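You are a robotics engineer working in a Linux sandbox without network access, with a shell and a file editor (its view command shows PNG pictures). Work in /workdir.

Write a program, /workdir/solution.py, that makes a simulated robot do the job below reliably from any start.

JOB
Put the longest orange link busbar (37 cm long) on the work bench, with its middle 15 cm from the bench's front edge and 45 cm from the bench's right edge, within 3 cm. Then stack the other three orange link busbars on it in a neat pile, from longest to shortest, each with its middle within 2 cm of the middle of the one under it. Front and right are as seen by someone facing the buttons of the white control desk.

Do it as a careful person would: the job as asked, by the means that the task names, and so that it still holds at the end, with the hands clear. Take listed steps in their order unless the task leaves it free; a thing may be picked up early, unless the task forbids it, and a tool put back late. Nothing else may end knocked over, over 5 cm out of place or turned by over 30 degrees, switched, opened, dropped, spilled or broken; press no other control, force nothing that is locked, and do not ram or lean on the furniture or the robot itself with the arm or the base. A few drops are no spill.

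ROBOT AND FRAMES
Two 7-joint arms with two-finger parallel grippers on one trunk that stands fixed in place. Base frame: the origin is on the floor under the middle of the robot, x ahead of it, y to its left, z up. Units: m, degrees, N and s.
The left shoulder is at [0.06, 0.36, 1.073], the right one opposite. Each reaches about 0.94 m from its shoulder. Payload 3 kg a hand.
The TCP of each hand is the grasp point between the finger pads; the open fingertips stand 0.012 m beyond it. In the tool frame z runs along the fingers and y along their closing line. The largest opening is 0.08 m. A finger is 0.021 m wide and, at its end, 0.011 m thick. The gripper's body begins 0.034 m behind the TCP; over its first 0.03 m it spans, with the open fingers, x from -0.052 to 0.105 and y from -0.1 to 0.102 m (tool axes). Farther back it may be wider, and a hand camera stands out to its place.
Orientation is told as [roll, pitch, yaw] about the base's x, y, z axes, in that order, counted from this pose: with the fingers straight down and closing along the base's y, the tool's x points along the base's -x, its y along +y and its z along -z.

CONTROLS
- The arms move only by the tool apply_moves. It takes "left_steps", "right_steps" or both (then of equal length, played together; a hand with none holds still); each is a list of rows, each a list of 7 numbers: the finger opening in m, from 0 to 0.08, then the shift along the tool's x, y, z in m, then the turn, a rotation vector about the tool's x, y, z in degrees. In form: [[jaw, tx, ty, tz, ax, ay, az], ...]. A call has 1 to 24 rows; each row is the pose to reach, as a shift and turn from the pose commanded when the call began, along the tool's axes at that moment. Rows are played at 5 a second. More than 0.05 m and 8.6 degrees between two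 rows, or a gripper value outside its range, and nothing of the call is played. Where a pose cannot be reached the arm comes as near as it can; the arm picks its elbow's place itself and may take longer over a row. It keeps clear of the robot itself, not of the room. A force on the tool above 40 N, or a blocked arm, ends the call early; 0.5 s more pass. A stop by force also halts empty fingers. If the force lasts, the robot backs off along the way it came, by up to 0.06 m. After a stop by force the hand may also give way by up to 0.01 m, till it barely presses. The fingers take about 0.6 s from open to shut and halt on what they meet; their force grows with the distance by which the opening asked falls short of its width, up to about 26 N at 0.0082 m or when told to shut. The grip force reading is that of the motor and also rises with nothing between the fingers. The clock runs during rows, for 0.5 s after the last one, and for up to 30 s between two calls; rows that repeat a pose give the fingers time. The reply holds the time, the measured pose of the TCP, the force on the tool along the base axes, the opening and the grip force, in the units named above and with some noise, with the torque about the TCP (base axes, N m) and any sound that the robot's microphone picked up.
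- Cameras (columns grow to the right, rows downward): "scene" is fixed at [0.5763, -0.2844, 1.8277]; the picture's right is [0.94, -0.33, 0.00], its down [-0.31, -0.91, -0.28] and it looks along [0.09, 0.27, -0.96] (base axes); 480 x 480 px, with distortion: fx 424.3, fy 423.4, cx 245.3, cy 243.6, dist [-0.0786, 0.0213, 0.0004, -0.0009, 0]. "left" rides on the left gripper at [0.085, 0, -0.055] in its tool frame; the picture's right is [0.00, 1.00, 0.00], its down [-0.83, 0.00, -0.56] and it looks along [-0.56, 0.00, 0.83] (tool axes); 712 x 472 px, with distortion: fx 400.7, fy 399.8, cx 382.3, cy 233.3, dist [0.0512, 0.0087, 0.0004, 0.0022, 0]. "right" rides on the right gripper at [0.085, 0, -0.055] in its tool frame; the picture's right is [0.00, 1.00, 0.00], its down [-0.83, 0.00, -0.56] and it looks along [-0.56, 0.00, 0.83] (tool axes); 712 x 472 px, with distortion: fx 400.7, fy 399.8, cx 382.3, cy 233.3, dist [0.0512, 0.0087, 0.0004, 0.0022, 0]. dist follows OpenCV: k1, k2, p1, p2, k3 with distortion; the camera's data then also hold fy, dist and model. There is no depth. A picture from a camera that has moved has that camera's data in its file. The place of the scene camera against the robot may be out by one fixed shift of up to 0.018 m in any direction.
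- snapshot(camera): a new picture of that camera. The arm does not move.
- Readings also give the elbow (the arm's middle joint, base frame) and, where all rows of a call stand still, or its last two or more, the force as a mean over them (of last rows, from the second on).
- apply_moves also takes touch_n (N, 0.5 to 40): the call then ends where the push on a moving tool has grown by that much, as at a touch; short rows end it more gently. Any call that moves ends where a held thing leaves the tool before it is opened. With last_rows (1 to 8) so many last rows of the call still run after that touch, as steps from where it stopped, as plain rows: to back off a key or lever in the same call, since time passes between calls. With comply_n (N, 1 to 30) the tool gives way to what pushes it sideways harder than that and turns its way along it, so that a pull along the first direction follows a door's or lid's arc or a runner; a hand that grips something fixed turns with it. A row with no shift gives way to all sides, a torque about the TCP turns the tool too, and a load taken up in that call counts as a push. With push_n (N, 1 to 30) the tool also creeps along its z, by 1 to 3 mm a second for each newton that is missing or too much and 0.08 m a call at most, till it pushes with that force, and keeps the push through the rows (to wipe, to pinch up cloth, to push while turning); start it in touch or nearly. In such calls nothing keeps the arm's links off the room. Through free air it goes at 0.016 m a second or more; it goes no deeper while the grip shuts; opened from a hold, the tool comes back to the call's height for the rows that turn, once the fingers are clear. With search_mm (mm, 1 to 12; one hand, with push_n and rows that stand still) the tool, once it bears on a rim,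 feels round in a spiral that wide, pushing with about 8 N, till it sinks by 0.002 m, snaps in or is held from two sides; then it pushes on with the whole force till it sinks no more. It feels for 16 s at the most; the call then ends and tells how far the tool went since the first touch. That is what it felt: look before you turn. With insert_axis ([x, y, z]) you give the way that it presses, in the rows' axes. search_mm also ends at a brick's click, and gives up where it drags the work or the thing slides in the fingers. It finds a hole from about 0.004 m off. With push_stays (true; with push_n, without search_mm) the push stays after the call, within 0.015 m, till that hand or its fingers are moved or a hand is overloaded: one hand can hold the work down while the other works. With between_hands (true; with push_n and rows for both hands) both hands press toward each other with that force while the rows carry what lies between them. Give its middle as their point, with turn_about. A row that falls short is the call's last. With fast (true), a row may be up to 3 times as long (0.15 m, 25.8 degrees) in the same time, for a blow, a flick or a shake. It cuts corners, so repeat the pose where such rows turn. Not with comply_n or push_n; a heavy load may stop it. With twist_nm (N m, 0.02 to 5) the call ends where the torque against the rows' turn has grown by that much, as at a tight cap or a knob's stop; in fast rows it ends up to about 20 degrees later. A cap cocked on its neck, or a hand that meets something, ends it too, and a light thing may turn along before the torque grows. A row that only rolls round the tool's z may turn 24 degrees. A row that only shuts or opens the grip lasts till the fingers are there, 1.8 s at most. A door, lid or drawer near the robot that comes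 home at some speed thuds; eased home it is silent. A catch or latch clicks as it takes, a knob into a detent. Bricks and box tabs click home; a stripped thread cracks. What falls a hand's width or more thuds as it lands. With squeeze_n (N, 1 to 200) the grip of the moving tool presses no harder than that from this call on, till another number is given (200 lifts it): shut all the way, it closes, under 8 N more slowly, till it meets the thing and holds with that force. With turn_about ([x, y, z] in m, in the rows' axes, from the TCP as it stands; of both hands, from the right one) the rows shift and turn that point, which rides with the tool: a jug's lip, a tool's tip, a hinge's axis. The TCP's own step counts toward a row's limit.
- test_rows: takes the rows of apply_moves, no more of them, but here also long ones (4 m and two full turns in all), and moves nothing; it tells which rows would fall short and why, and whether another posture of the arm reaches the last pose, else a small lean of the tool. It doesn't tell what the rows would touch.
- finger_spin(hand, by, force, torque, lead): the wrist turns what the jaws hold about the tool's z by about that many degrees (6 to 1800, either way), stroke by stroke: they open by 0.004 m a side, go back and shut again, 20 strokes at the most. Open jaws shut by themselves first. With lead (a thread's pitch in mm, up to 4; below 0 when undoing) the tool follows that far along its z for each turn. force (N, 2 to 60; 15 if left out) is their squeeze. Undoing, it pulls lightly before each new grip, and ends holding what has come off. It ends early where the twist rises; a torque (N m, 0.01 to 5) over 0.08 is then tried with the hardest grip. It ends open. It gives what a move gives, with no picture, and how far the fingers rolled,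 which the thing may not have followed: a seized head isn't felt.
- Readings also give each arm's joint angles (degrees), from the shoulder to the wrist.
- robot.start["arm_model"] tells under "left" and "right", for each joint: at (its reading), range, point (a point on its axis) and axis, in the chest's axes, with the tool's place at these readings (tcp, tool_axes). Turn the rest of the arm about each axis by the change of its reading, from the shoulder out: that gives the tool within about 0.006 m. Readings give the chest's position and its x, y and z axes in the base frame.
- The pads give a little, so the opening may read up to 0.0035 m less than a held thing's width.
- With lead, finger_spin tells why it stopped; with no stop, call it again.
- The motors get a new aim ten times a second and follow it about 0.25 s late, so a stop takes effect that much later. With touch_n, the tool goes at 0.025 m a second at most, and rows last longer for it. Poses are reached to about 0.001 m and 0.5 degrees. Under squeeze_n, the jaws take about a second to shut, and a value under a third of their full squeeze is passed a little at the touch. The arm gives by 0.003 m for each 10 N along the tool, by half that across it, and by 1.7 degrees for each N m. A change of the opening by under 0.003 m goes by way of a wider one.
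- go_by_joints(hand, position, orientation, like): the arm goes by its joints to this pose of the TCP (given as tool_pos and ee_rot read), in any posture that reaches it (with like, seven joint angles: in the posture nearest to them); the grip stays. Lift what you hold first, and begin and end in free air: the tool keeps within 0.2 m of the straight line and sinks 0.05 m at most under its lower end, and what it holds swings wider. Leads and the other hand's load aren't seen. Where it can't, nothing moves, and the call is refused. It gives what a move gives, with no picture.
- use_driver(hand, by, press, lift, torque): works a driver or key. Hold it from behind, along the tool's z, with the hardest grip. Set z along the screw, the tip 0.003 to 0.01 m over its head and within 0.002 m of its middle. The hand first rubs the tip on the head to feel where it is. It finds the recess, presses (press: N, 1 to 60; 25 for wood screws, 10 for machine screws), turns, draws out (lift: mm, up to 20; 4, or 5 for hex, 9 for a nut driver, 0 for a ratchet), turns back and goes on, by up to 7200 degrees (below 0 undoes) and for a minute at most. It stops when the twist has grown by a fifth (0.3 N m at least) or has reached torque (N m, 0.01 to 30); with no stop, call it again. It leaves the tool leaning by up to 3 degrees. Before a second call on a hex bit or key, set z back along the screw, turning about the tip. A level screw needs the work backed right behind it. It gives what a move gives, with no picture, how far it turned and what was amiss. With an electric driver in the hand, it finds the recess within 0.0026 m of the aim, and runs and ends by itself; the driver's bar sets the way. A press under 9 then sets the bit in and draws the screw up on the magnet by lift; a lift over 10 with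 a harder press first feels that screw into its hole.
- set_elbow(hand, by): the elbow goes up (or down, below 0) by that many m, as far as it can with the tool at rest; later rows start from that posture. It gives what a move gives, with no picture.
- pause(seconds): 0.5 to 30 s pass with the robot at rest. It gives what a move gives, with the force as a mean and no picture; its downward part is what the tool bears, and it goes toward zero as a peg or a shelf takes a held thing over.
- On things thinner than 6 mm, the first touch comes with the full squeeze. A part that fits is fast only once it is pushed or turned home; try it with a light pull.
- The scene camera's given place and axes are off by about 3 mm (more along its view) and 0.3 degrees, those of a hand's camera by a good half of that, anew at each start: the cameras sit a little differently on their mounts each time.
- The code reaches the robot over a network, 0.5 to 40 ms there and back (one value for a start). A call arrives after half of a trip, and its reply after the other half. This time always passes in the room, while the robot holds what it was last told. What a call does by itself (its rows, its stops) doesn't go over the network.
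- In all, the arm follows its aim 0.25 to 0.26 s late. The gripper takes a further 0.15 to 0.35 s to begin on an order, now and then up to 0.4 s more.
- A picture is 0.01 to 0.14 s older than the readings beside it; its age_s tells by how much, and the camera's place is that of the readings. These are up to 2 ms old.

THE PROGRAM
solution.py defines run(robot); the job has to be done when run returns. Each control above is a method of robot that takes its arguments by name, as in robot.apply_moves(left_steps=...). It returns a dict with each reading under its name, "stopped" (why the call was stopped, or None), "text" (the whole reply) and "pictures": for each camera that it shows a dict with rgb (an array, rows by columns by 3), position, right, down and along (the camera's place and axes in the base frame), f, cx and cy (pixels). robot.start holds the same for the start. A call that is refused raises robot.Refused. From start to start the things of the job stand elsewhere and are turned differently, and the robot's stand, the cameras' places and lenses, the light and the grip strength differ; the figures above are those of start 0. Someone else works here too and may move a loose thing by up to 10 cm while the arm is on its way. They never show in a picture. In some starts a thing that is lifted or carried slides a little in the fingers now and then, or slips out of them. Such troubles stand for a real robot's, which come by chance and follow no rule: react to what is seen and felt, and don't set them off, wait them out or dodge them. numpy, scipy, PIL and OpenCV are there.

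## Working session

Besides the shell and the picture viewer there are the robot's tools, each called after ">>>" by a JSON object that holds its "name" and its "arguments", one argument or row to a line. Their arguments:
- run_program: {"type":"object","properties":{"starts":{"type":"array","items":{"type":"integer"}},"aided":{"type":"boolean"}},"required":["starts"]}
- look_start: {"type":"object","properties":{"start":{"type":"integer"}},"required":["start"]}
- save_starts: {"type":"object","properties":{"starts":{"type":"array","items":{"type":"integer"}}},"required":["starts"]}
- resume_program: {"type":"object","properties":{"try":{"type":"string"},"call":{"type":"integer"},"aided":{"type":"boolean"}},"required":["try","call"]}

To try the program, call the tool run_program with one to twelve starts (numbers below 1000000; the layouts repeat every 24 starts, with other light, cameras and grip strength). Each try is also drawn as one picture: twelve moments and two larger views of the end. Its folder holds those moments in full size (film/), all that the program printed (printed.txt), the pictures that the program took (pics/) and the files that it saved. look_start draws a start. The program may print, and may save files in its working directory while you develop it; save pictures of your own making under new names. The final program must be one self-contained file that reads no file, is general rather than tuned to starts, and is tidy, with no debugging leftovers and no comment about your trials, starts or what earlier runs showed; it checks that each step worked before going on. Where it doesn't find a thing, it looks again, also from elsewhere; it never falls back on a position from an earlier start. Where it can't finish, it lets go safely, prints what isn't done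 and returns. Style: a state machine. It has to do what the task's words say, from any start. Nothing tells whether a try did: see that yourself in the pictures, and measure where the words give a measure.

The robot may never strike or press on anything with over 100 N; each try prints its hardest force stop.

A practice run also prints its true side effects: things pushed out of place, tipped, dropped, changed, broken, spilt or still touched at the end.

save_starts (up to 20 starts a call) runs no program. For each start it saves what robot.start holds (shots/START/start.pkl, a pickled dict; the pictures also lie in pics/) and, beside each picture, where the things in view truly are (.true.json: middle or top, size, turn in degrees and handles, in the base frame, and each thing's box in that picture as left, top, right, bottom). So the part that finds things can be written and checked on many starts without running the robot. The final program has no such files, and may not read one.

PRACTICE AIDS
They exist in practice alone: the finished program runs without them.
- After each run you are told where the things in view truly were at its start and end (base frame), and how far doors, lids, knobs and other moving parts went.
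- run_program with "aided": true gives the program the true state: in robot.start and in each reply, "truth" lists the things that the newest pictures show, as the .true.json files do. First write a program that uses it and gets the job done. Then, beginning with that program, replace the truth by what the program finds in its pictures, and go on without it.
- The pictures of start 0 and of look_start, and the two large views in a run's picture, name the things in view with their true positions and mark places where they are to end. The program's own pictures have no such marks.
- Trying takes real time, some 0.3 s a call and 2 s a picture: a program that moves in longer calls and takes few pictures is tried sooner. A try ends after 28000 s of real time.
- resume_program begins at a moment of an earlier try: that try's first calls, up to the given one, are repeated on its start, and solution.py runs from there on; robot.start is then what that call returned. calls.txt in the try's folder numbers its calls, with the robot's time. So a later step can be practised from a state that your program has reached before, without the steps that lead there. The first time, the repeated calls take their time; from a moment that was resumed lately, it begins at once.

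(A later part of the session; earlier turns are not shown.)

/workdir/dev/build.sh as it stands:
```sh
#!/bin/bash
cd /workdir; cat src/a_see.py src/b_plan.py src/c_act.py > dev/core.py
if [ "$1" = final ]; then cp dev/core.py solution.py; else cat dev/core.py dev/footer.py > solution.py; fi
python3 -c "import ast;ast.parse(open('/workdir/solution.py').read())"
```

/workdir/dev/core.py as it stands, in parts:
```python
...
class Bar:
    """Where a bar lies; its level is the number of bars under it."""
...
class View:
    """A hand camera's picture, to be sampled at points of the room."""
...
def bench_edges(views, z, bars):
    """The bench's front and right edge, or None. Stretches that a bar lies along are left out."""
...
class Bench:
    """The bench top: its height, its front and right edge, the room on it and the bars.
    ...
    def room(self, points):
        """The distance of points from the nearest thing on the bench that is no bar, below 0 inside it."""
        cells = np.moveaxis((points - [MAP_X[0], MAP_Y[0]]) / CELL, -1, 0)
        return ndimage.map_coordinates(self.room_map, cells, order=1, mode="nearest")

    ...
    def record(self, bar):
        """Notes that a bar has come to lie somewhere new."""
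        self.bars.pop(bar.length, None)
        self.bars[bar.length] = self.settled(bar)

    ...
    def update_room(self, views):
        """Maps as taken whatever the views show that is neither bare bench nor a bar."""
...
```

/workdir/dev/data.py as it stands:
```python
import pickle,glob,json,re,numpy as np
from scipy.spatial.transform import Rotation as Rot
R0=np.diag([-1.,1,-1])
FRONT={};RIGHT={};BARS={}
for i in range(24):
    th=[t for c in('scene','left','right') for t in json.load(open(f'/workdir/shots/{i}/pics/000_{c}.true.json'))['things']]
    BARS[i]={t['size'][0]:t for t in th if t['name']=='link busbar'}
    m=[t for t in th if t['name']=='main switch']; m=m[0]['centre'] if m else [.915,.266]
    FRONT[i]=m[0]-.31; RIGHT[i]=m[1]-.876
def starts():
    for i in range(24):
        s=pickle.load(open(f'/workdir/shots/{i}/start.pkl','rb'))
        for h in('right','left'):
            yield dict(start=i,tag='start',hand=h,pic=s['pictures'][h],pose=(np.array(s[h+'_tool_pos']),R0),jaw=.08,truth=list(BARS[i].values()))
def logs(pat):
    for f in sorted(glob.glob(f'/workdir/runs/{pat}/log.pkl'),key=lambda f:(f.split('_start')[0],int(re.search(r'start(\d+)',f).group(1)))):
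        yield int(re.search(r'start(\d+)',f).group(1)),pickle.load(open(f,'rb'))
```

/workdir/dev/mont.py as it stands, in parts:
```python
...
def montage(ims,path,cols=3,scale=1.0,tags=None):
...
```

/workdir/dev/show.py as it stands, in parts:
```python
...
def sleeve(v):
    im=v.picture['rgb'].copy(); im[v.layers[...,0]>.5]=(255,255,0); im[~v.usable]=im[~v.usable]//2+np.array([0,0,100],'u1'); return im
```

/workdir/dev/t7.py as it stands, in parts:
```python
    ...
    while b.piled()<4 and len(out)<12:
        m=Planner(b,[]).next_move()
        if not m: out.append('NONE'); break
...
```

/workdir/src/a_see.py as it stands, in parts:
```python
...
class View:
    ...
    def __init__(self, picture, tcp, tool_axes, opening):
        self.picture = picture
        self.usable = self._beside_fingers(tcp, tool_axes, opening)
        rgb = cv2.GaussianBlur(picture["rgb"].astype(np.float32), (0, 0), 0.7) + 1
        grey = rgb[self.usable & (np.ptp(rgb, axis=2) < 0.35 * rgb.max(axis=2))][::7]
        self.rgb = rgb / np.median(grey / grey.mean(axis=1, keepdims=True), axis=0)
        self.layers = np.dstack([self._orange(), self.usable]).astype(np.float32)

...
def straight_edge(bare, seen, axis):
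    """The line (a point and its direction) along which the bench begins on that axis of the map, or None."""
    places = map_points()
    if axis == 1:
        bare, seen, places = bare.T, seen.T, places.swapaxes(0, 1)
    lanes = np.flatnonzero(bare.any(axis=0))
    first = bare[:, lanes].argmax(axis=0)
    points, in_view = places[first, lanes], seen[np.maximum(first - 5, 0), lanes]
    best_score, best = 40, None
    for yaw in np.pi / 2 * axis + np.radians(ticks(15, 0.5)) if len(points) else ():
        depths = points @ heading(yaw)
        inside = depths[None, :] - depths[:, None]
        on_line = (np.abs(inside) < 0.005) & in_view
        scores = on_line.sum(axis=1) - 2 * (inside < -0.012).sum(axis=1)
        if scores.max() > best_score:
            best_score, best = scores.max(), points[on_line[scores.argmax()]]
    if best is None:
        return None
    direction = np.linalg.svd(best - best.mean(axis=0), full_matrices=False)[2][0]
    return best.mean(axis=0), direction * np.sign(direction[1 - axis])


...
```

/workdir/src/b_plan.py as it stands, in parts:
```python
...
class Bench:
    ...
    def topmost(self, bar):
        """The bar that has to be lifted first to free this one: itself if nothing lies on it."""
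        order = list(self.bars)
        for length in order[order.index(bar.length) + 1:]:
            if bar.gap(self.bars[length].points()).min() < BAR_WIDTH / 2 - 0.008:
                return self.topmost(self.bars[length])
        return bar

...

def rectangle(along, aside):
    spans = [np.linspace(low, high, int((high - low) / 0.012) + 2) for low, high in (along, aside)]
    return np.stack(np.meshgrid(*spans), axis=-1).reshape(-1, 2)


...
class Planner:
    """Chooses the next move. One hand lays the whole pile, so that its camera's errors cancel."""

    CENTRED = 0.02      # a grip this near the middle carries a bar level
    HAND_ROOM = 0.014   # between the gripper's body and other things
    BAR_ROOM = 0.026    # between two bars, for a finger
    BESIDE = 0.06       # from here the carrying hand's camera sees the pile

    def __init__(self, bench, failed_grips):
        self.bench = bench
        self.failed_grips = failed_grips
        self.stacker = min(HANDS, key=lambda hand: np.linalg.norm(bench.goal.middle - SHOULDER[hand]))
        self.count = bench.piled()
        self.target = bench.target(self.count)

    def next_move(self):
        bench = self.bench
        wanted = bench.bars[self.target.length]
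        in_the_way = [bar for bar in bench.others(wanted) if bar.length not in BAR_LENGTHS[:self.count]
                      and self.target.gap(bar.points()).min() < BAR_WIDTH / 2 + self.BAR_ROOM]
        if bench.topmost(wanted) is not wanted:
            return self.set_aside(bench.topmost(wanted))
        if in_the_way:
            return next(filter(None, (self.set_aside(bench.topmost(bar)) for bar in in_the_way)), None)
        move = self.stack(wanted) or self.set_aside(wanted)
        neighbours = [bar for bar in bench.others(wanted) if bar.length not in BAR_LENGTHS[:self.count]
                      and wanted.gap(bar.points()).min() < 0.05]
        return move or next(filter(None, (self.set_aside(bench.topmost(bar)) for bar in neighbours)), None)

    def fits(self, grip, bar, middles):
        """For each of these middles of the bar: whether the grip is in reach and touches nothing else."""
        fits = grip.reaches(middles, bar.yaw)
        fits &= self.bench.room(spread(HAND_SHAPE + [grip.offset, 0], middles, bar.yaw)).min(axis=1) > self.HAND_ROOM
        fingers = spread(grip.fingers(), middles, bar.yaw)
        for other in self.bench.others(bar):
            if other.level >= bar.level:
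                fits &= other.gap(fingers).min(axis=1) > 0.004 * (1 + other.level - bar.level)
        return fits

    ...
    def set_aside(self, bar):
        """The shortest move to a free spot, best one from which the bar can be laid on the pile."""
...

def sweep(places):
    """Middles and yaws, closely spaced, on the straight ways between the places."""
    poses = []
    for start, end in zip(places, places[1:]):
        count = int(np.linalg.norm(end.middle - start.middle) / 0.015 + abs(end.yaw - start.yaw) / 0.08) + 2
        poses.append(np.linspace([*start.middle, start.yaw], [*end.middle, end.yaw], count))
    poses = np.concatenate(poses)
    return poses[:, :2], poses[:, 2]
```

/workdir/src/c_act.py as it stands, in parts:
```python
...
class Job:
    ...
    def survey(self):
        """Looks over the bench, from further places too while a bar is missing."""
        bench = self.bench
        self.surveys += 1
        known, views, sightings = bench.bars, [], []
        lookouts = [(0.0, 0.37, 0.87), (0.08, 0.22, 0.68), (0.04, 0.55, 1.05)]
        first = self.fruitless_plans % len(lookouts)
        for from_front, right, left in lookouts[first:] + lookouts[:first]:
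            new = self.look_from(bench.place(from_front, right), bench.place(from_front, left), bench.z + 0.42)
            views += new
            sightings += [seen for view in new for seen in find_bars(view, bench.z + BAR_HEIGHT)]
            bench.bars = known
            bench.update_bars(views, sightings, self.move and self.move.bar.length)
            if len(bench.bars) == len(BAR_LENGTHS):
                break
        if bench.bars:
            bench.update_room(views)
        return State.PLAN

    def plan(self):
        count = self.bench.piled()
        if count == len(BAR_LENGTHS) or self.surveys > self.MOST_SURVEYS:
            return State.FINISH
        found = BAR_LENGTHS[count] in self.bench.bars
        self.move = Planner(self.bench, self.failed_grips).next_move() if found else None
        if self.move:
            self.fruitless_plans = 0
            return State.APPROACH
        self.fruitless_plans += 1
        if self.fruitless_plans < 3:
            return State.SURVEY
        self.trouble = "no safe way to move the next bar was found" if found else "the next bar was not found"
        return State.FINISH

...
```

```bash
cd /workdir && python3 - <<'E'
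import json
for i in (0,):
    seen=set()
    for c in('scene','left','right'):
        for t in json.load(open(f'shots/{i}/pics/000_{c}.true.json'))['things']:
            k=json.dumps({k:v for k,v in t.items() if k not in('box',)})
            if k not in seen: seen.add(k); print(k[:200])
E
cat > dev/t9.py <<'E'
import sys,time;sys.path[:0]=['dev']
from data import *; from mont import montage
from core import *
def V(e): return View(e['pic'],*e['pose'],e['jaw'])
for i,l in logs('005_*'):
    vs=[V(e) for e in l]; bars=[Bar(L,np.array(t['centre'][:2]),np.radians(t['yaw'])) for L,t in BARS[i].items()]
    b=Bench(.86,*bench_edges(vs,.86,bars))
    for x in bars: b.record(x)
    b.update_room(vs); o=[]
    for fr in (.2,.25,.3,.35,.6,.65,.7,.75,.8,.82,.84,.9,1.0):
        xs=np.arange(.1,.5,.001); r=b.room(np.c_[xs+FRONT[i],xs*0+RIGHT[i]+fr]); o.append(f"{fr}:{xs[np.argmax(r<0)]:.3f}")
    print(i,*o)
E
python3 dev/t9.py
```

```text
{"name": "link busbar", "centre": [0.655, -0.248, 0.864], "size": [0.368, 0.022, 0.008], "yaw": -90.0, "tilt": 0, "foot_top_z": [0.86, 0.868]}
{"name": "bench front strip", "top": [0.745, 0.59, 0.86], "size": [2.3, 0.24], "yaw": -90.0}
{"name": "link busbar", "centre": [0.837, -0.149, 0.864], "size": [0.328, 0.022, 0.008], "yaw": -47.0, "tilt": 0, "foot_top_z": [0.86, 0.868]}
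{"name": "link busbar", "centre": [0.68, 0.2, 0.864], "size": [0.288, 0.022, 0.008], "yaw": -90.0, "tilt": 0, "foot_top_z": [0.86, 0.868]}
{"name": "link busbar", "centre": [0.792, 0.216, 0.864], "size": [0.248, 0.022, 0.008], "yaw": 90.0, "tilt": 0, "foot_top_z": [0.86, 0.868]}
{"name": "main switch", "centre": [0.915, 0.266, 0.927], "handles": [[0.915, 0.266, 0.935]], "moves": "turns", "axis": [0.0, 0.0, -1.0], "pivot": [0.915, 0.266, 0.915], "now": 90.0, "shut_open": [0.0,
{"name": "mode switch", "centre": [0.915, 0.331, 0.927], "handles": [[0.915, 0.331, 0.935]], "moves": "turns", "axis": [0.0, 0.0, -1.0], "pivot": [0.915, 0.331, 0.915], "now": 0.0, "shut_open": [0.0, 
{"name": "vacuum switch", "centre": [0.915, 0.396, 0.927], "handles": [[0.915, 0.396, 0.935]], "moves": "turns", "axis": [0.0, 0.0, -1.0], "pivot": [0.915, 0.396, 0.915], "now": 0.0, "shut_open": [0.0
{"name": "swing across button", "centre": [0.915, 0.455, 0.923], "handles": [[0.915, 0.455, 0.927]], "moves": "slides", "axis": [0.0, 0.0, -1.0], "now": -0.0, "shut_open": [0.0, 0.004]}
{"name": "lower button", "centre": [0.915, 0.51, 0.923], "handles": [[0.915, 0.51, 0.927]], "moves": "slides", "axis": [0.0, 0.0, -1.0], "now": -0.0, "shut_open": [0.0, 0.004]}
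{"name": "knurled nut", "centre": [0.96, 0.075, 0.901], "size": [0.028, 0.028, 0.023], "yaw": -90.0, "tilt": 0, "foot_top_z": [0.889, 0.912]}
{"name": "reset button", "centre": [0.997, 0.4, 0.923], "handles": [[0.997, 0.4, 0.927]], "moves": "slides", "axis": [0.0, 0.0, -1.0], "now": -0.0, "shut_open": [0.0, 0.004]}
0 0.2:0.261 0.25:0.261 0.3:0.269 0.35:0.100 0.6:0.483 0.65:0.297 0.7:0.289 0.75:0.289 0.8:0.299 0.82:0.100 0.84:0.267 0.9:0.257 1.0:0.257
3 0.2:0.255 0.25:0.255 0.3:0.269 0.35:0.100 0.6:0.487 0.65:0.291 0.7:0.291 0.75:0.291 0.8:0.301 0.82:0.100 0.84:0.265 0.9:0.259 1.0:0.255
5 0.2:0.259 0.25:0.255 0.3:0.271 0.35:0.100 0.6:0.483 0.65:0.291 0.7:0.291 0.75:0.291 0.8:0.301 0.82:0.297 0.84:0.263 0.9:0.255 1.0:0.255
6 0.2:0.262 0.25:0.258 0.3:0.262 0.35:0.100 0.6:0.485 0.65:0.297 0.7:0.293 0.75:0.297 0.8:0.311 0.82:0.100 0.84:0.268 0.9:0.258 1.0:0.254
9 0.2:0.259 0.25:0.259 0.3:0.273 0.35:0.100 0.6:0.483 0.65:0.291 0.7:0.287 0.75:0.288 0.8:0.295 0.82:0.281 0.84:0.261 0.9:0.253 1.0:0.247
10 0.2:0.253 0.25:0.255 0.3:0.257 0.35:0.100 0.6:0.479 0.65:0.287 0.7:0.287 0.75:0.287 0.8:0.297 0.82:0.100 0.84:0.261 0.9:0.251 1.0:0.251
12 0.2:0.265 0.25:0.265 0.3:0.273 0.35:0.100 0.6:0.485 0.65:0.301 0.7:0.297 0.75:0.301 0.8:0.303 0.82:0.100 0.84:0.271 0.9:0.263 1.0:0.265
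16 0.2:0.267 0.25:0.263 0.3:0.275 0.35:0.100 0.6:0.487 0.65:0.291 0.7:0.291 0.75:0.291 0.8:0.301 0.82:0.100 0.84:0.261 0.9:0.255 1.0:0.255
17 0.2:0.259 0.25:0.259 0.3:0.259 0.35:0.100 0.6:0.479 0.65:0.291 0.7:0.287 0.75:0.291 0.8:0.303 0.82:0.296 0.84:0.260 0.9:0.251 1.0:0.251
18 0.2:0.270 0.25:0.270 0.3:0.273 0.35:0.100 0.6:0.489 0.65:0.297 0.7:0.297 0.75:0.297 0.8:0.301 0.82:0.377 0.84:0.270 0.9:0.258 1.0:0.258
21 0.2:0.259 0.25:0.259 0.3:0.263 0.35:0.100 0.6:0.483 0.65:0.291 0.7:0.287 0.75:0.287 0.8:0.295 0.82:0.100 0.84:0.264 0.9:0.251 1.0:0.251
22 0.2:0.255 0.25:0.255 0.3:0.265 0.35:0.100 0.6:0.483 0.65:0.295 0.7:0.291 0.75:0.291 0.8:0.299 0.82:0.100 0.84:0.265 0.9:0.255 1.0:0.259
```

```bash
cd /workdir && python3 - <<'E'
p='src/b_plan.py'; s=open(p).read()
s=s.replace('''    HAND_ROOM = 0.014   # between the gripper's body and other things
''','')
s=s.replace('''    def __init__(self, bench, failed_grips):
        self.bench = bench
''','''    def __init__(self, bench, failed_grips, hand_room):
        self.bench = bench
        self.hand_room = hand_room  # between the gripper's body and other things
''')
s=s.replace('self.HAND_ROOM','self.hand_room')
s=s.replace('''def sweep(places):''','''def plan_move(bench, failed_grips):
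    """The next move, with as much room for the hand as can be had. The map counts a thing's shadow as part of it."""
    return first(Planner(bench, failed_grips, hand_room).next_move() for hand_room in (0.012, 0.002, -0.008))


def sweep(places):''')
s=s.replace("next(filter(None, (self.set_aside(bench.topmost(bar)) for bar in in_the_way)), None)","first(self.set_aside(bench.topmost(bar)) for bar in in_the_way)")
s=s.replace("next(filter(None, (self.set_aside(bench.topmost(bar)) for bar in neighbours)), None)","first(self.set_aside(bench.topmost(bar)) for bar in neighbours)")
s=s.replace('''def rectangle(along, aside):''','''def first(results):
    return next(filter(None, results), None)


def rectangle(along, aside):''')
open(p,'w').write(s)
p='src/c_act.py'; s=open(p).read()
s=s.replace("Planner(self.bench, self.failed_grips).next_move() if found","plan_move(self.bench, self.failed_grips) if found")
s=s.replace("first = self.fruitless_plans % len(lookouts)\n        for from_front, right, left in lookouts[first:] + lookouts[:first]:","for from_front, right, left in np.roll(lookouts, -self.fruitless_plans, axis=0):")
open(p,'w').write(s)
p='src/a_see.py'; s=open(p).read()
s=s.replace("""    first = bare[:, lanes].argmax(axis=0)
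    points, in_view = places[first, lanes], seen[np.maximum(first - 5, 0), lanes]""","""    starts = bare[:, lanes].argmax(axis=0)
    points, in_view = places[starts, lanes], seen[np.maximum(starts - 5, 0), lanes]""")
open(p,'w').write(s)
E
sed -i 's/Planner(b,\[\]).next_move()/plan_move(b,[])/' dev/t7.py; bash dev/build.sh; timeout 560 python3 dev/t7.py | head -1
```

```text
0 [0.0042 0.0001] [] 328r+0.05*(0.818,-0.219,90) 368r+0.00 328r+0.00 288l+0.00(0.678,0.060,-90) 288r+0.00 248l+0.03(0.688,0.060,-90) 248r+0.00 0.8
```

>>> {"name": "run_program", "arguments": {
  "starts": [0],
  "aided": true
}}

```text
start 0: the program ran to its end; ended at 275 s after 189 calls; force stops 0; side effects: none; picture: runs/006_start0/film.png
truly, at the start (base frame, m): link busbar middle [0.655, -0.248, 0.864], turned -90.0 degrees; bench front strip top [0.745, 0.59, 0.86], turned -90.0 degrees; link busbar middle [0.837, -0.149, 0.864], turned -47.0 degrees; link busbar middle [0.68, 0.2, 0.864], turned -90.0 degrees; link busbar middle [0.792, 0.216, 0.864], turned 90.0 degrees; main switch middle [0.915, 0.266, 0.927], turned to 90.0 degrees (shut 0.0, open 90.0); mode switch middle [0.915, 0.331, 0.927], turned to 0.0 degrees (shut 0.0, open 90.0); vacuum switch middle [0.915, 0.396, 0.927], turned to 0.0 degrees (shut 0.0, open 90.0); swing across button middle [0.915, 0.455, 0.923], slid to -0.0 (shut 0.0, open 0.004); lower button middle [0.915, 0.51, 0.923], slid to -0.0 (shut 0.0, open 0.004); knurled nut middle [0.96, 0.075, 0.901], turned -90.0 degrees; reset button middle [0.997, 0.4, 0.923], slid to -0.0 (shut 0.0, open 0.004)
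truly, at the end (base frame, m): link busbar middle [0.759, -0.163, 0.864], turned -90.0 degrees; bench front strip top [0.745, 0.59, 0.86], turned -90.0 degrees; link busbar middle [0.758, -0.162, 0.872], turned -87.0 degrees; link busbar middle [0.759, -0.161, 0.88], turned -88.0 degrees; link busbar middle [0.758, -0.162, 0.888], turned 91.0 degrees
truly, parts that move: main switch turns from 0 (shut) to 90 (open) degrees: 90 at the start, 90 to 90 on the way, 90 at the end; mode switch turns from 0 (shut) to 90 (open) degrees: 0 at the start, 0 to 0 on the way, 0 at the end; vacuum switch turns from 0 (shut) to 90 (open) degrees: 0 at the start, 0 to 0 on the way, 0 at the end; swing across button slides from 0 (shut) to 4 (open) mm: -0 at the start, -0 to -0 on the way, -0 at the end; lower button slides from 0 (shut) to 4 (open) mm: -0 at the start, -0 to -0 on the way, -0 at the end; reset button slides from 0 (shut) to 4 (open) mm: -0 at the start, -0 to -0 on the way, -0 at the end; scanner button slides from 0 (shut) to 3 (open) mm: -0 at the start, -0 to -0 on the way, -0 at the end; degreaser bottle trigger turns from 0 (shut) to 20 (open) degrees: -0 at the start, -0 to -0 on the way, -0 at the end
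ry -> CHECK_PILE cpu 0.2
   HOLD 0.0 cam 0.0001 hang 0.0135 z 0.8601
      snap 63 right [(0.368, [0.759, -0.163, 0.864], -90.0, 0), (0.328, [0.758, -0.162, 0.872], -87.0, 0), (0.288, [0.759, -0.161, 0.88], -88.0, 0), (0.248, [0.699, -0.163, 0.904], 91.0, 1)]
[252.6] check_pile -> SET_DOWN cpu 0.2
       254.3 right [0.7598, -0.1584, 0.914] [-0.1, 0.2, 91.8] F [0.4, 0.2, -1.7] M [0.02, -0.01, 0.0] w 0.0214 26.1 
      snap 64 right [(0.368, [0.759, -0.163, 0.864], -90.0, 0), (0.328, [0.758, -0.162, 0.872], -87.0, 0), (0.288, [0.759, -0.161, 0.88], -88.0, 0), (0.248, [0.76, -0.161, 0.905], 91.0, 0)]
       255.6 right [0.759, -0.159, 0.9054] [-0.1, 0.1, 91.7] F [0.4, 0.2, -0.8] M [0.02, 0.01, 0.0] w 0.0214 25.9 
       257.4 right [0.7582, -0.1584, 0.8976] [-0.2, 0.1, 91.7] F [0.1, 0.2, -0.6] M [0.03, -0.01, -0.03] w 0.0214 26.1 stopped in row 6 (right hand): the force on the tool changed by as much as was asked; the commanded pose now l
[257.4] set_down -> RELEASE cpu 0.2
   HOLD 0.0 cam 0.0001 hang 0.0135 z 0.8601
      snap 65 right [(0.368, [0.759, -0.163, 0.864], -90.0, 0), (0.328, [0.758, -0.162, 0.872], -87.0, 0), (0.288, [0.759, -0.161, 0.88], -88.0, 0), (0.248, [0.758, -0.162, 0.888], 91.0, 0)]
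[259.3] release -> WITHDRAW cpu 0.1
   BARS 0.368:(0.7578,-0.1589,92.9,L0) 0.328:(0.7587,-0.1588,92.0,L1) 0.288:(0.7590,-0.1588,91.6,L2) 0.248:(0.7583,-0.1591,91.4,L3) piled 4
[261.2] withdraw -> SURVEY cpu 0.0
      snap 66 right [(0.368, [0.759, -0.163, 0.864], -90.0, 0), (0.328, [0.758, -0.162, 0.872], -87.0, 0), (0.288, [0.759, -0.161, 0.88], -88.0, 0), (0.248, [0.758, -0.162, 0.888], 91.0, 0)]
      snap 67 left [(0.368, [0.759, -0.163, 0.864], -90.0, 0), (0.328, [0.758, -0.162, 0.872], -87.0, 0), (0.288, [0.759, -0.161, 0.88], -88.0, 0), (0.248, [0.758, -0.162, 0.888], 91.0, 0)]
      snap 68 right [(0.368, [0.759, -0.163, 0.864], -90.0, 0), (0.328, [0.758, -0.162, 0.872], -87.0, 0), (0.288, [0.759, -0.161, 0.88], -88.0, 0), (0.248, [0.758, -0.162, 0.888], 91.0, 0)]
      snap 69 left [(0.368, [0.759, -0.163, 0.864], -90.0, 0), (0.328, [0.758, -0.162, 0.872], -87.0, 0), (0.288, [0.759, -0.161, 0.88], -88.0, 0), (0.248, [0.758, -0.162, 0.888], 91.0, 0)]
[267.7] survey -> PLAN cpu 4.4
   BARS 0.368:(0.7578,-0.1589,92.9,L0) 0.328:(0.7587,-0.1588,92.0,L1) 0.288:(0.7590,-0.1588,91.6,L2) 0.248:(0.7583,-0.1591,91.4,L3) piled 4
[267.7] plan -> FINISH cpu 0.0
[274.7] finish -> DONE cpu 0.0
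Done: the four busbars are piled at the spot, from longest to shortest.
```

```bash
cd /workdir && cat > dev/p.sh <<'E'
#!/bin/bash
# condensed log
grep -v '^      snap\|^       [0-9]' /workdir/runs/$1/printed.txt | grep -v 'survey -> PLAN\|plan -> APPROACH\|withdraw -> SURVEY' | cut -c1-${2:-200}
E
chmod +x dev/p.sh; sed -n 1,75p runs/006_start0/printed.txt | cut -c1-230
```

```text
      snap 0 right [(0.368, [0.655, -0.248, 0.864], -90.0, 0), (0.328, [0.837, -0.149, 0.864], -47.0, 0), (0.288, [0.68, 0.2, 0.864], -90.0, 0), (0.248, [0.792, 0.216, 0.864], 90.0, 0)]
      snap 1 left [(0.368, [0.655, -0.248, 0.864], -90.0, 0), (0.328, [0.837, -0.149, 0.864], -47.0, 0), (0.288, [0.68, 0.2, 0.864], -90.0, 0), (0.248, [0.792, 0.216, 0.864], 90.0, 0)]
      snap 2 right [(0.368, [0.655, -0.248, 0.864], -90.0, 0), (0.328, [0.837, -0.149, 0.864], -47.0, 0), (0.288, [0.68, 0.2, 0.864], -90.0, 0), (0.248, [0.792, 0.216, 0.864], 90.0, 0)]
      snap 3 left [(0.368, [0.655, -0.248, 0.864], -90.0, 0), (0.328, [0.837, -0.149, 0.864], -47.0, 0), (0.288, [0.68, 0.2, 0.864], -90.0, 0), (0.248, [0.792, 0.216, 0.864], 90.0, 0)]
[5.0] find_bench -> SURVEY cpu 9.0
   BENCH 0.86 [ 0.6094 -0.6101] 0.368:(0.7583,-0.1597,90.1,L0)
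      snap 4 right [(0.368, [0.655, -0.248, 0.864], -90.0, 0), (0.328, [0.837, -0.149, 0.864], -47.0, 0), (0.288, [0.68, 0.2, 0.864], -90.0, 0), (0.248, [0.792, 0.216, 0.864], 90.0, 0)]
      snap 5 left [(0.368, [0.655, -0.248, 0.864], -90.0, 0), (0.328, [0.837, -0.149, 0.864], -47.0, 0), (0.288, [0.68, 0.2, 0.864], -90.0, 0), (0.248, [0.792, 0.216, 0.864], 90.0, 0)]
[14.4] survey -> PLAN cpu 1.8
   BARS 0.368:(0.6546,-0.2460,90.0,L0) 0.328:(0.8375,-0.1493,132.7,L0) 0.288:(0.6789,0.2007,90.0,L0) 0.248:(0.7911,0.2166,89.6,L0) piled 0
[14.4] plan -> APPROACH cpu 0.1
   MOVE right 0.05 0.04 0.328:(0.8375,-0.1493,132.7,L0) -> 0.328:(0.7512,-0.1321,132.7,L0) 0.328:(0.8184,-0.2195,90.1,L0) => 0.328:(0.8184,-0.2195,90.1,L0) 0.884
      snap 6 right [(0.368, [0.655, -0.248, 0.864], -90.0, 0), (0.328, [0.837, -0.149, 0.864], -47.0, 0), (0.288, [0.68, 0.2, 0.864], -90.0, 0), (0.248, [0.792, 0.216, 0.864], 90.0, 0)]
      snap 7 right [(0.368, [0.655, -0.248, 0.864], -90.0, 0), (0.328, [0.837, -0.149, 0.864], -47.0, 0), (0.288, [0.68, 0.2, 0.864], -90.0, 0), (0.248, [0.792, 0.216, 0.864], 90.0, 0)]
[22.3] approach -> GRIP cpu 0.4
   AT 0.328:(0.8361,-0.1478,133.0,L0)
       26.4 right [0.8023, -0.111, 0.872] [0.0, -0.2, 133.0] F [-0.5, 1.0, 0.4] M [0.04, -0.01, 0.05] w 0.0401 0.2 stopped in row 10 (right hand): the force on the tool changed by as much as was asked; the commanded pose now 
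       29.3 right [0.8017, -0.1113, 0.8731] [-0.1, 0.2, 133.0] F [0.8, -0.4, 1.3] M [-0.06, -0.1, -0.02] w 0.0216 26.5 
[29.3] grip -> CARRY cpu 0.0
       31.0 right [0.8017, -0.1118, 0.897] [0.0, -0.1, 133.0] F [-0.1, 0.8, -2.1] M [0.05, 0.04, -0.02] w 0.0216 25.8 
      snap 8 right [(0.368, [0.655, -0.248, 0.864], -90.0, 0), (0.328, [0.837, -0.15, 0.887], -47.0, 0), (0.288, [0.68, 0.2, 0.864], -90.0, 0), (0.248, [0.792, 0.216, 0.864], 90.0, 0)]
       32.9 right [0.7159, -0.0948, 0.8972] [0.2, 0.1, 132.5] F [-0.3, -1.0, -3.0] M [0.07, 0.06, 0.04] w 0.0216 26.1 
       35.6 right [0.8194, -0.1679, 0.8963] [0.1, 0.1, 90.5] F [-0.7, 0.2, -1.7] M [0.09, 0.03, -0.02] w 0.0216 26.3 
[35.6] carry -> SET_DOWN cpu 0.2
   HOLD 0.0507 cam -0.0003 hang 0.0131 z 0.86
       36.5 right [0.8192, -0.1691, 0.8979] [0.1, -0.1, 90.0] F [0.1, -1.0, -1.6] M [0.08, -0.01, 0.03] w 0.0216 26.2 
      snap 9 right [(0.368, [0.655, -0.248, 0.864], -90.0, 0), (0.328, [0.819, -0.221, 0.888], -90.0, 0), (0.288, [0.68, 0.2, 0.864], -90.0, 0), (0.248, [0.792, 0.216, 0.864], 90.0, 0)]
       38.0 right [0.8184, -0.1686, 0.8809] [0.1, -0.1, 90.0] F [0.9, 0.1, -1.3] M [0.11, 0.03, 0.01] w 0.0216 25.8 
       40.1 right [0.8178, -0.1688, 0.8733] [-0.1, 0.1, 89.9] F [0.4, 0.2, -2.1] M [0.02, 0.01, 0.01] w 0.0216 26.0 stopped in row 8 (right hand): the force on the tool changed by as much as was asked; the commanded pose now l
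[40.1] set_down -> RELEASE cpu 0.2
   HOLD 0.0507 cam 0.0001 hang 0.0131 z 0.86
      snap 10 right [(0.368, [0.655, -0.248, 0.864], -90.0, 0), (0.328, [0.818, -0.221, 0.864], -90.0, 0), (0.288, [0.68, 0.2, 0.864], -90.0, 0), (0.248, [0.792, 0.216, 0.864], 90.0, 0)]
[41.8] release -> WITHDRAW cpu 0.2
   BARS 0.368:(0.6546,-0.2460,90.0,L0) 0.288:(0.6789,0.2007,90.0,L0) 0.248:(0.7911,0.2166,89.6,L0) 0.328:(0.8177,-0.2188,89.3,L0) piled 0
[43.9] withdraw -> SURVEY cpu 0.0
      snap 11 right [(0.368, [0.655, -0.248, 0.864], -90.0, 0), (0.328, [0.818, -0.221, 0.864], -90.0, 0), (0.288, [0.68, 0.2, 0.864], -90.0, 0), (0.248, [0.792, 0.216, 0.864], 90.0, 0)]
      snap 12 left [(0.368, [0.655, -0.248, 0.864], -90.0, 0), (0.328, [0.818, -0.221, 0.864], -90.0, 0), (0.288, [0.68, 0.2, 0.864], -90.0, 0), (0.248, [0.792, 0.216, 0.864], 90.0, 0)]
[48.0] survey -> PLAN cpu 2.2
   BARS 0.368:(0.6546,-0.2460,90.0,L0) 0.288:(0.6789,0.2007,90.0,L0) 0.248:(0.7911,0.2166,89.6,L0) 0.328:(0.8177,-0.2188,89.3,L0) piled 0
[48.0] plan -> APPROACH cpu 0.0
   MOVE right 0.0 0.04 0.368:(0.6546,-0.2460,90.0,L0) -> 0.368:(0.7583,-0.1597,90.1,L0) => 0.368:(0.7583,-0.1597,90.1,L0) 0.884
      snap 13 right [(0.368, [0.655, -0.248, 0.864], -90.0, 0), (0.328, [0.818, -0.221, 0.864], -90.0, 0), (0.288, [0.68, 0.2, 0.864], -90.0, 0), (0.248, [0.792, 0.216, 0.864], 90.0, 0)]
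      snap 14 right [(0.368, [0.655, -0.248, 0.864], -90.0, 0), (0.328, [0.818, -0.221, 0.864], -90.0, 0), (0.288, [0.68, 0.2, 0.864], -90.0, 0), (0.248, [0.792, 0.216, 0.864], 90.0, 0)]
[55.9] approach -> GRIP cpu 0.4
   AT 0.368:(0.6546,-0.2453,90.0,L0)
       60.0 right [0.6557, -0.2458, 0.8719] [0.0, 0.2, 90.1] F [-0.2, 1.0, 0.4] M [-0.01, 0.02, -0.03] w 0.0397 0.0 stopped in row 11 (right hand): the force on the tool changed by as much as was asked; the commanded pose now 
       62.9 right [0.654, -0.2449, 0.8736] [0.2, -0.4, 89.7] F [0.1, 0.4, 0.8] M [-0.26, 0.03, -0.01] w 0.0218 25.8 
[62.9] grip -> CARRY cpu 0.0
       64.6 right [0.6543, -0.2459, 0.8973] [-0.2, 0.2, 89.7] F [0.5, 0.5, -1.8] M [-0.01, 0.0, -0.02] w 0.0218 25.4 
      snap 15 right [(0.368, [0.654, -0.249, 0.888], -90.0, 1), (0.328, [0.818, -0.221, 0.864], -90.0, 0), (0.288, [0.68, 0.2, 0.864], -90.0, 0), (0.248, [0.792, 0.216, 0.864], 90.0, 0)]
       66.9 right [0.758, -0.1585, 0.8978] [-0.1, -0.2, 90.2] F [0.3, 0.7, -2.3] M [0.03, -0.01, 0.01] w 0.0218 26.1 
[66.9] carry -> SET_DOWN cpu 0.2
   HOLD 0.0 cam 0.0001 hang 0.0137 z 0.8599
       67.8 right [0.7586, -0.1601, 0.8979] [-0.1, -0.2, 90.1] F [-0.1, -0.5, -2.6] M [0.04, 0.0, 0.02] w 0.0218 26.4 
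      snap 16 right [(0.368, [0.759, -0.163, 0.889], -90.0, 0), (0.328, [0.818, -0.221, 0.864], -90.0, 0), (0.288, [0.68, 0.2, 0.864], -90.0, 0), (0.248, [0.792, 0.216, 0.864], 90.0, 0)]
       69.3 right [0.7577, -0.1605, 0.8819] [0.1, 0.3, 90.1] F [-1.1, -0.9, -2.5] M [0.02, -0.01, 0.02] w 0.0218 25.8 
       71.5 right [0.7584, -0.1595, 0.8734] [0.1, -0.3, 90.3] F [0.8, 0.1, -3.2] M [0.07, -0.01, -0.03] w 0.0218 26.2 stopped in row 8 (right hand): the force on the tool changed by as much as was asked; the commanded pose now l
[71.5] set_down -> RELEASE cpu 0.2
   HOLD 0.0 cam 0.0001 hang 0.0137 z 0.8599
      snap 17 right [(0.368, [0.759, -0.163, 0.864], -90.0, 0), (0.328, [0.818, -0.221, 0.864], -90.0, 0), (0.288, [0.68, 0.2, 0.864], -90.0, 0), (0.248, [0.792, 0.216, 0.864], 90.0, 0)]
[73.4] release -> WITHDRAW cpu 0.2
   BARS 0.288:(0.6789,0.2007,90.0,L0) 0.248:(0.7911,0.2166,89.6,L0) 0.328:(0.8177,-0.2188,89.3,L0) 0.368:(0.7585,-0.1595,90.5,L0) piled 1
[75.5] withdraw -> SURVEY cpu 0.0
      snap 18 right [(0.368, [0.759, -0.163, 0.864], -90.0, 0), (0.328, [0.818, -0.221, 0.864], -90.0, 0), (0.288, [0.68, 0.2, 0.864], -90.0, 0), (0.248, [0.792, 0.216, 0.864], 90.0, 0)]
      snap 19 left [(0.368, [0.759, -0.163, 0.864], -90.0, 0), (0.328, [0.818, -0.221, 0.864], -90.0, 0), (0.288, [0.68, 0.2, 0.864], -90.0, 0), (0.248, [0.792, 0.216, 0.864], 90.0, 0)]
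[78.8] survey -> PLAN cpu 1.6
   BARS 0.288:(0.6789,0.2007,90.0,L0) 0.248:(0.7911,0.2166,89.6,L0) 0.328:(0.8177,-0.2188,89.3,L0) 0.368:(0.7585,-0.1595,90.5,L0) piled 1
[78.8] plan -> APPROACH cpu 0.0
   MOVE right 0.0 0.04 0.328:(0.8177,-0.2188,89.3,L0) -> 0.328:(0.8185,-0.1590,90.5,L1) => 0.328:(0.7585,-0.1595,90.5,L1) 0.884
      snap 20 right [(0.368, [0.759, -0.163, 0.864], -90.0, 0), (0.328, [0.818, -0.221, 0.864], -90.0, 0), (0.288, [0.68, 0.2, 0.864], -90.0, 0), (0.248, [0.792, 0.216, 0.864], 90.0, 0)]
      snap 21 right [(0.368, [0.759, -0.163, 0.864], -90.0, 0), (0.328, [0.818, -0.221, 0.864], -90.0, 0), (0.288, [0.68, 0.2, 0.864], -90.0, 0), (0.248, [0.792, 0.216, 0.864], 90.0, 0)]
[85.5] approach -> GRIP cpu 0.5
   AT 0.328:(0.8177,-0.2181,89.6,L0)
       89.7 right [0.8179, -0.2176, 0.8719] [-0.1, -0.3, 89.6] F [-0.7, 0.5, 0.5] M [0.02, 0.01, 0.02] w 0.04 0.1 stopped in row 11 (right hand): the force on the tool changed by as much as was asked; the commanded pose now 
       92.5 right [0.8177, -0.2185, 0.8731] [0.1, 0.1, 89.6] F [0.3, -0.2, -1.0] M [-0.01, -0.01, -0.02] w 0.0216 25.7 
```

View /workdir/runs/006_start0/film.png

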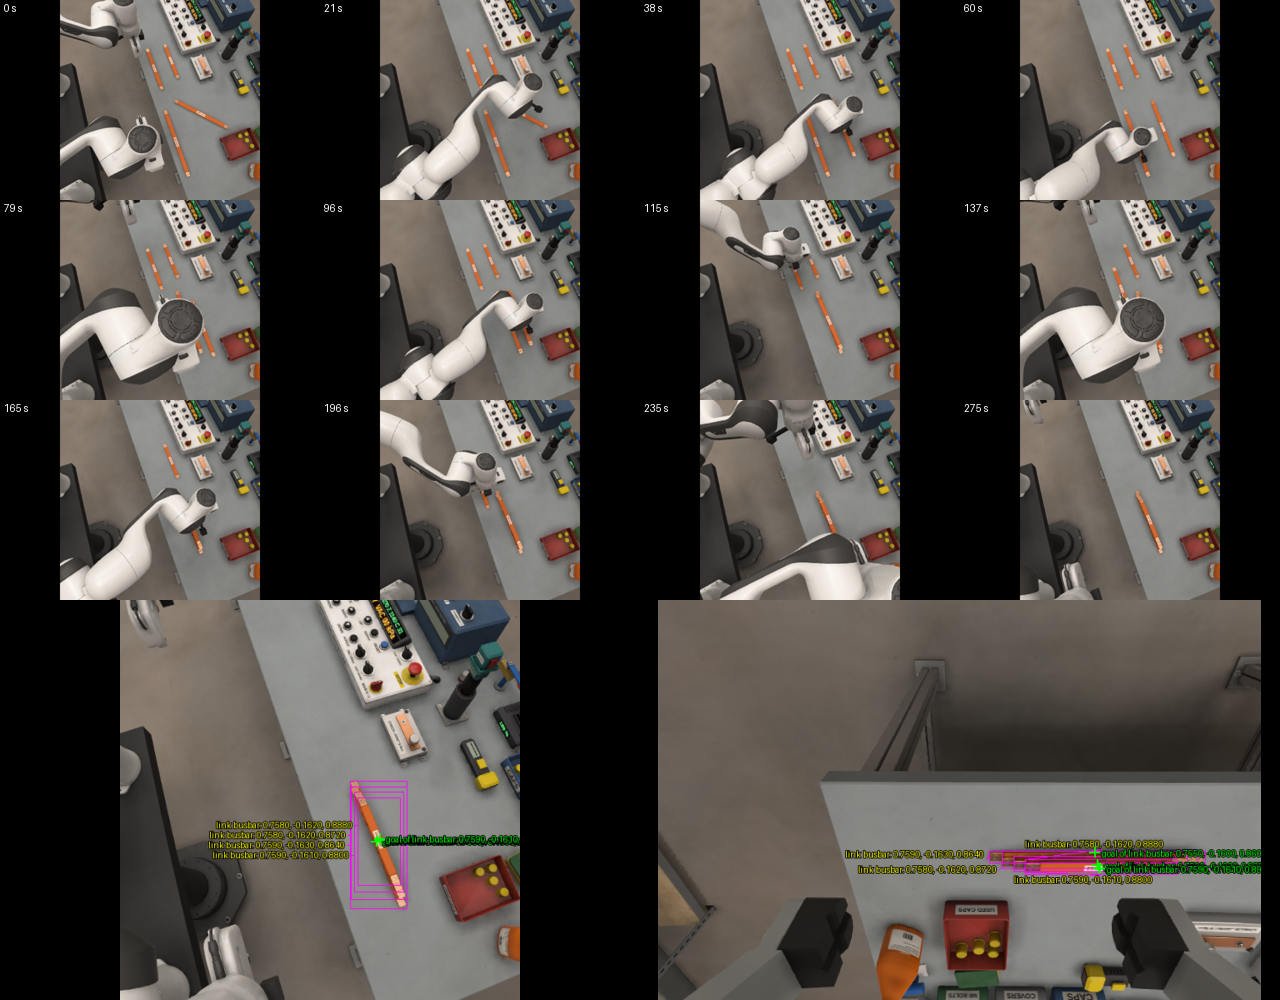

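```bash
cd /workdir && dev/p.sh 006_start0 190 | sed -n '28,200p' | grep -v '^\[' ; cat dev/show.py dev/mont.py; sed -n 75,85p runs/006_start0/printed.txt | cut -c1-230
```

```text
   AT 0.328:(0.8177,-0.2181,89.6,L0)
   HOLD 0.0 cam 0.0001 hang 0.0132 z 0.8599
   HOLD -0.0007 cam 0.0001 hang 0.0132 z 0.8599
   BARS 0.288:(0.6789,0.2007,90.0,L0) 0.248:(0.7911,0.2166,89.6,L0) 0.368:(0.7578,-0.1589,92.9,L0) 0.328:(0.7587,-0.1588,92.0,L1) piled 2
   BARS 0.288:(0.6789,0.2007,90.0,L0) 0.248:(0.7911,0.2166,89.6,L0) 0.368:(0.7578,-0.1589,92.9,L0) 0.328:(0.7587,-0.1588,92.0,L1) piled 2
   MOVE left 0.0 0.04 0.288:(0.6789,0.2007,-90.0,L0) -> 0.288:(0.6777,0.0601,-89.9,L0) => 0.288:(0.6777,0.0601,-89.9,L0) 0.876
   AT 0.288:(0.6803,0.1980,-90.0,L0)
   HOLD -0.0 cam 0.0007 hang 0.0133 z 0.86
   HOLD 0.0 cam 0.0007 hang 0.0133 z 0.86
   BARS 0.248:(0.7911,0.2166,89.6,L0) 0.368:(0.7578,-0.1589,92.9,L0) 0.328:(0.7587,-0.1588,92.0,L1) 0.288:(0.6783,0.0604,-90.2,L0) piled 2
   BARS 0.248:(0.7911,0.2166,89.6,L0) 0.368:(0.7578,-0.1589,92.9,L0) 0.328:(0.7587,-0.1588,92.0,L1) 0.288:(0.6783,0.0604,-90.2,L0) piled 2
   MOVE right 0.0 0.04 0.288:(0.6783,0.0604,89.8,L0) -> 0.288:(0.6988,-0.1609,92.0,L2) => 0.288:(0.7587,-0.1588,92.0,L2) 0.892
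   AT 0.288:(0.6783,0.0644,90.1,L0)
   HOLD 0.0 cam 0.0001 hang 0.0128 z 0.8601
   HOLD -0.0007 cam 0.0001 hang 0.0128 z 0.8601
   BARS 0.248:(0.7911,0.2166,89.6,L0) 0.368:(0.7578,-0.1589,92.9,L0) 0.328:(0.7587,-0.1588,92.0,L1) 0.288:(0.7590,-0.1588,91.6,L2) piled 3
   BARS 0.248:(0.7911,0.2166,89.6,L0) 0.368:(0.7578,-0.1589,92.9,L0) 0.328:(0.7587,-0.1588,92.0,L1) 0.288:(0.7590,-0.1588,91.6,L2) piled 3
   MOVE left 0.05 0.04 0.248:(0.7911,0.2166,-90.4,L0) -> 0.248:(0.6777,0.0601,-89.9,L0) => 0.248:(0.6777,0.0601,-89.9,L0) 0.892
   AT 0.248:(0.7917,0.2160,-90.1,L0)
   HOLD 0.05 cam -0.0001 hang 0.013 z 0.8603
   HOLD 0.05 cam 0.0003 hang 0.013 z 0.8603
   BARS 0.368:(0.7578,-0.1589,92.9,L0) 0.328:(0.7587,-0.1588,92.0,L1) 0.288:(0.7590,-0.1588,91.6,L2) 0.248:(0.6782,0.0602,-90.4,L0) piled 3
   BARS 0.368:(0.7578,-0.1589,92.9,L0) 0.328:(0.7587,-0.1588,92.0,L1) 0.288:(0.7590,-0.1588,91.6,L2) 0.248:(0.6782,0.0602,-90.4,L0) piled 3
   MOVE right 0.0 0.04 0.248:(0.6782,0.0602,89.6,L0) -> 0.248:(0.6990,-0.1605,91.6,L3) => 0.248:(0.7590,-0.1588,91.6,L3) 0.9
   AT 0.248:(0.6776,0.0616,89.6,L0)
   HOLD -0.0013 cam 0.0001 hang 0.0133 z 0.8601
   HOLD -0.0013 cam 0.0001 hang 0.0133 z 0.8601
   BARS 0.368:(0.7578,-0.1589,92.9,L0) 0.328:(0.7587,-0.1588,92.0,L1) 0.288:(0.7590,-0.1588,91.6,L2) 0.248:(0.7586,-0.1588,91.6,L3) piled 4
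   BARS 0.368:(0.7578,-0.1589,92.9,L0) 0.328:(0.7587,-0.1588,92.0,L1) 0.288:(0.7590,-0.1588,91.6,L2) 0.248:(0.7639,-0.1747,96.3,L3) piled 3
   MOVE right 0.0 0.04 0.248:(0.7639,-0.1747,96.3,L3) -> 0.248:(0.6990,-0.1605,91.6,L3) => 0.248:(0.7590,-0.1588,91.6,L3) 0.9
   AT 0.248:(0.7587,-0.1588,91.8,L3)
   HOLD 0.0 cam 0.0001 hang 0.0135 z 0.8601
   HOLD 0.0 cam 0.0001 hang 0.0135 z 0.8601
   BARS 0.368:(0.7578,-0.1589,92.9,L0) 0.328:(0.7587,-0.1588,92.0,L1) 0.288:(0.7590,-0.1588,91.6,L2) 0.248:(0.7583,-0.1591,91.4,L3) piled 4
   BARS 0.368:(0.7578,-0.1589,92.9,L0) 0.328:(0.7587,-0.1588,92.0,L1) 0.288:(0.7590,-0.1588,91.6,L2) 0.248:(0.7583,-0.1591,91.4,L3) piled 4
Done: the four busbars are piled at the spot, from longest to shortest.
import numpy as np,cv2
def draw(v,bars,z,im=None,col=(0,255,0)):
    im=v.picture['rgb'].copy() if im is None else im
    for b in bars:
        u=np.array([np.cos(b.yaw),np.sin(b.yaw)]);n=np.array([-u[1],u[0]])
        for hl,hw in((b.length/2,.011),(b.length/2-.024,.011),(.025,.007)):
            P=[b.middle+a*hl*u+c*hw*n for a,c in[(k,-1) for k in np.linspace(-1,1,20)]+[(k,1) for k in np.linspace(1,-1,20)]]
            px=np.stack(v.pixels(np.c_[np.array(P),np.full(len(P),z)]),-1).clip(-5000,5000)
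            cv2.polylines(im,[(px*16).astype('i4')],True,col,1,cv2.LINE_AA,4)
    return im
def sleeve(v):
    im=v.picture['rgb'].copy(); im[v.layers[...,0]>.5]=(255,255,0); im[~v.usable]=im[~v.usable]//2+np.array([0,0,100],'u1'); return im
import pickle,sys,numpy as np,cv2
from PIL import Image
def montage(ims,path,cols=3,scale=1.0,tags=None):
    out=[]
    for k,im in enumerate(ims):
        im=cv2.resize(np.ascontiguousarray(im),None,fx=scale,fy=scale,interpolation=cv2.INTER_AREA)
        if tags: cv2.putText(im,str(tags[k]),(4,16),0,0.55,(255,255,0),1,cv2.LINE_AA)
        out.append(im)
    h=max(i.shape[0] for i in out); w=max(i.shape[1] for i in out)
    rows=-(-len(out)//cols); M=np.zeros((rows*h,cols*w,3),np.uint8)
    for k,i in enumerate(out): M[k//cols*h:k//cols*h+i.shape[0],k%cols*w:k%cols*w+i.shape[1]]=i
    Image.fromarray(M).save(path)
if __name__=='__main__':
    log=pickle.load(open(sys.argv[1],'rb')); ids=[int(a) for a in sys.argv[3:]]
    montage([log[i]['pic']['rgb'] for i in ids],'/workdir/dev/m.png',3,float(sys.argv[2]),[f"{i} {log[i]['tag']}" for i in ids])
       92.5 right [0.8177, -0.2185, 0.8731] [0.1, 0.1, 89.6] F [0.3, -0.2, -1.0] M [-0.01, -0.01, -0.02] w 0.0216 25.7 
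[92.5] grip -> CARRY cpu 0.0
       94.2 right [0.8175, -0.2181, 0.8972] [0.1, 0.1, 89.6] F [0.5, -0.8, -2.4] M [0.0, 0.01, 0.02] w 0.0216 26.3 
      snap 22 right [(0.368, [0.759, -0.163, 0.864], -90.0, 0), (0.328, [0.818, -0.22, 0.888], -90.0, 0), (0.288, [0.68, 0.2, 0.864], -90.0, 0), (0.248, [0.792, 0.216, 0.864], 90.0, 0)]
       95.8 right [0.8181, -0.1596, 0.8964] [0.0, -0.4, 90.5] F [0.4, -0.9, -2.4] M [0.01, 0.02, -0.01] w 0.0216 25.9 
[95.8] carry -> CHECK_PILE cpu 0.2
   HOLD 0.0 cam 0.0001 hang 0.0132 z 0.8599
      snap 23 right [(0.368, [0.759, -0.163, 0.864], -90.0, 0), (0.328, [0.818, -0.162, 0.887], -89.0, 0), (0.288, [0.68, 0.2, 0.864], -90.0, 0), (0.248, [0.792, 0.216, 0.864], 90.0, 0)]
[95.8] check_pile -> SET_DOWN cpu 0.2
       97.5 right [0.7584, -0.1586, 0.897] [-0.2, 0.2, 93.1] F [0.0, -0.2, -2.6] M [0.0, 0.02, -0.03] w 0.0216 25.9 
      snap 24 right [(0.368, [0.759, -0.163, 0.864], -90.0, 0), (0.328, [0.759, -0.161, 0.888], -87.0, 0), (0.288, [0.68, 0.2, 0.864], -90.0, 0), (0.248, [0.792, 0.216, 0.864], 90.0, 0)]
```

```bash
cd /workdir && cat >> dev/data.py <<'E'
import cv2
def load(run):
    l=pickle.load(open(glob.glob(f'/workdir/runs/{run}/log.pkl')[0],'rb'))
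    for e in l:
        if e['pic']['rgb'].ndim<3: e['pic']['rgb']=cv2.imdecode(e['pic']['rgb'],cv2.IMREAD_COLOR)
    return l
E
cat > dev/v.py <<'E'
# v.py run scale ids... : pictures, raw and with the orange mask
import sys;sys.path[:0]=['dev']
from data import *; from mont import montage; from show import *
from core import *
l=load(sys.argv[1]); ims=[];tags=[]
for a in sys.argv[3:]:
    e=l[int(a.rstrip('s'))]; v=View(e['pic'],*e['pose'],e['jaw'])
    ims.append(sleeve(v) if a.endswith('s') else e['pic']['rgb']); tags.append(a+' '+e['tag'])
montage(ims,'dev/m.png',2 if float(sys.argv[2])>.7 else 3,float(sys.argv[2]),tags)
E
grep -n 'snap 5[5-9]\|snap 60' runs/006_start0/printed.txt | cut -c1-30; python3 dev/v.py 006_start0 1 23 23s 58 58s
```

```text
206:      snap 55 right [(0.36
210:      snap 56 right [(0.36
211:      snap 57 left [(0.368
212:      snap 58 right [(0.36
213:      snap 59 left [(0.368
218:      snap 60 right [(0.36
```

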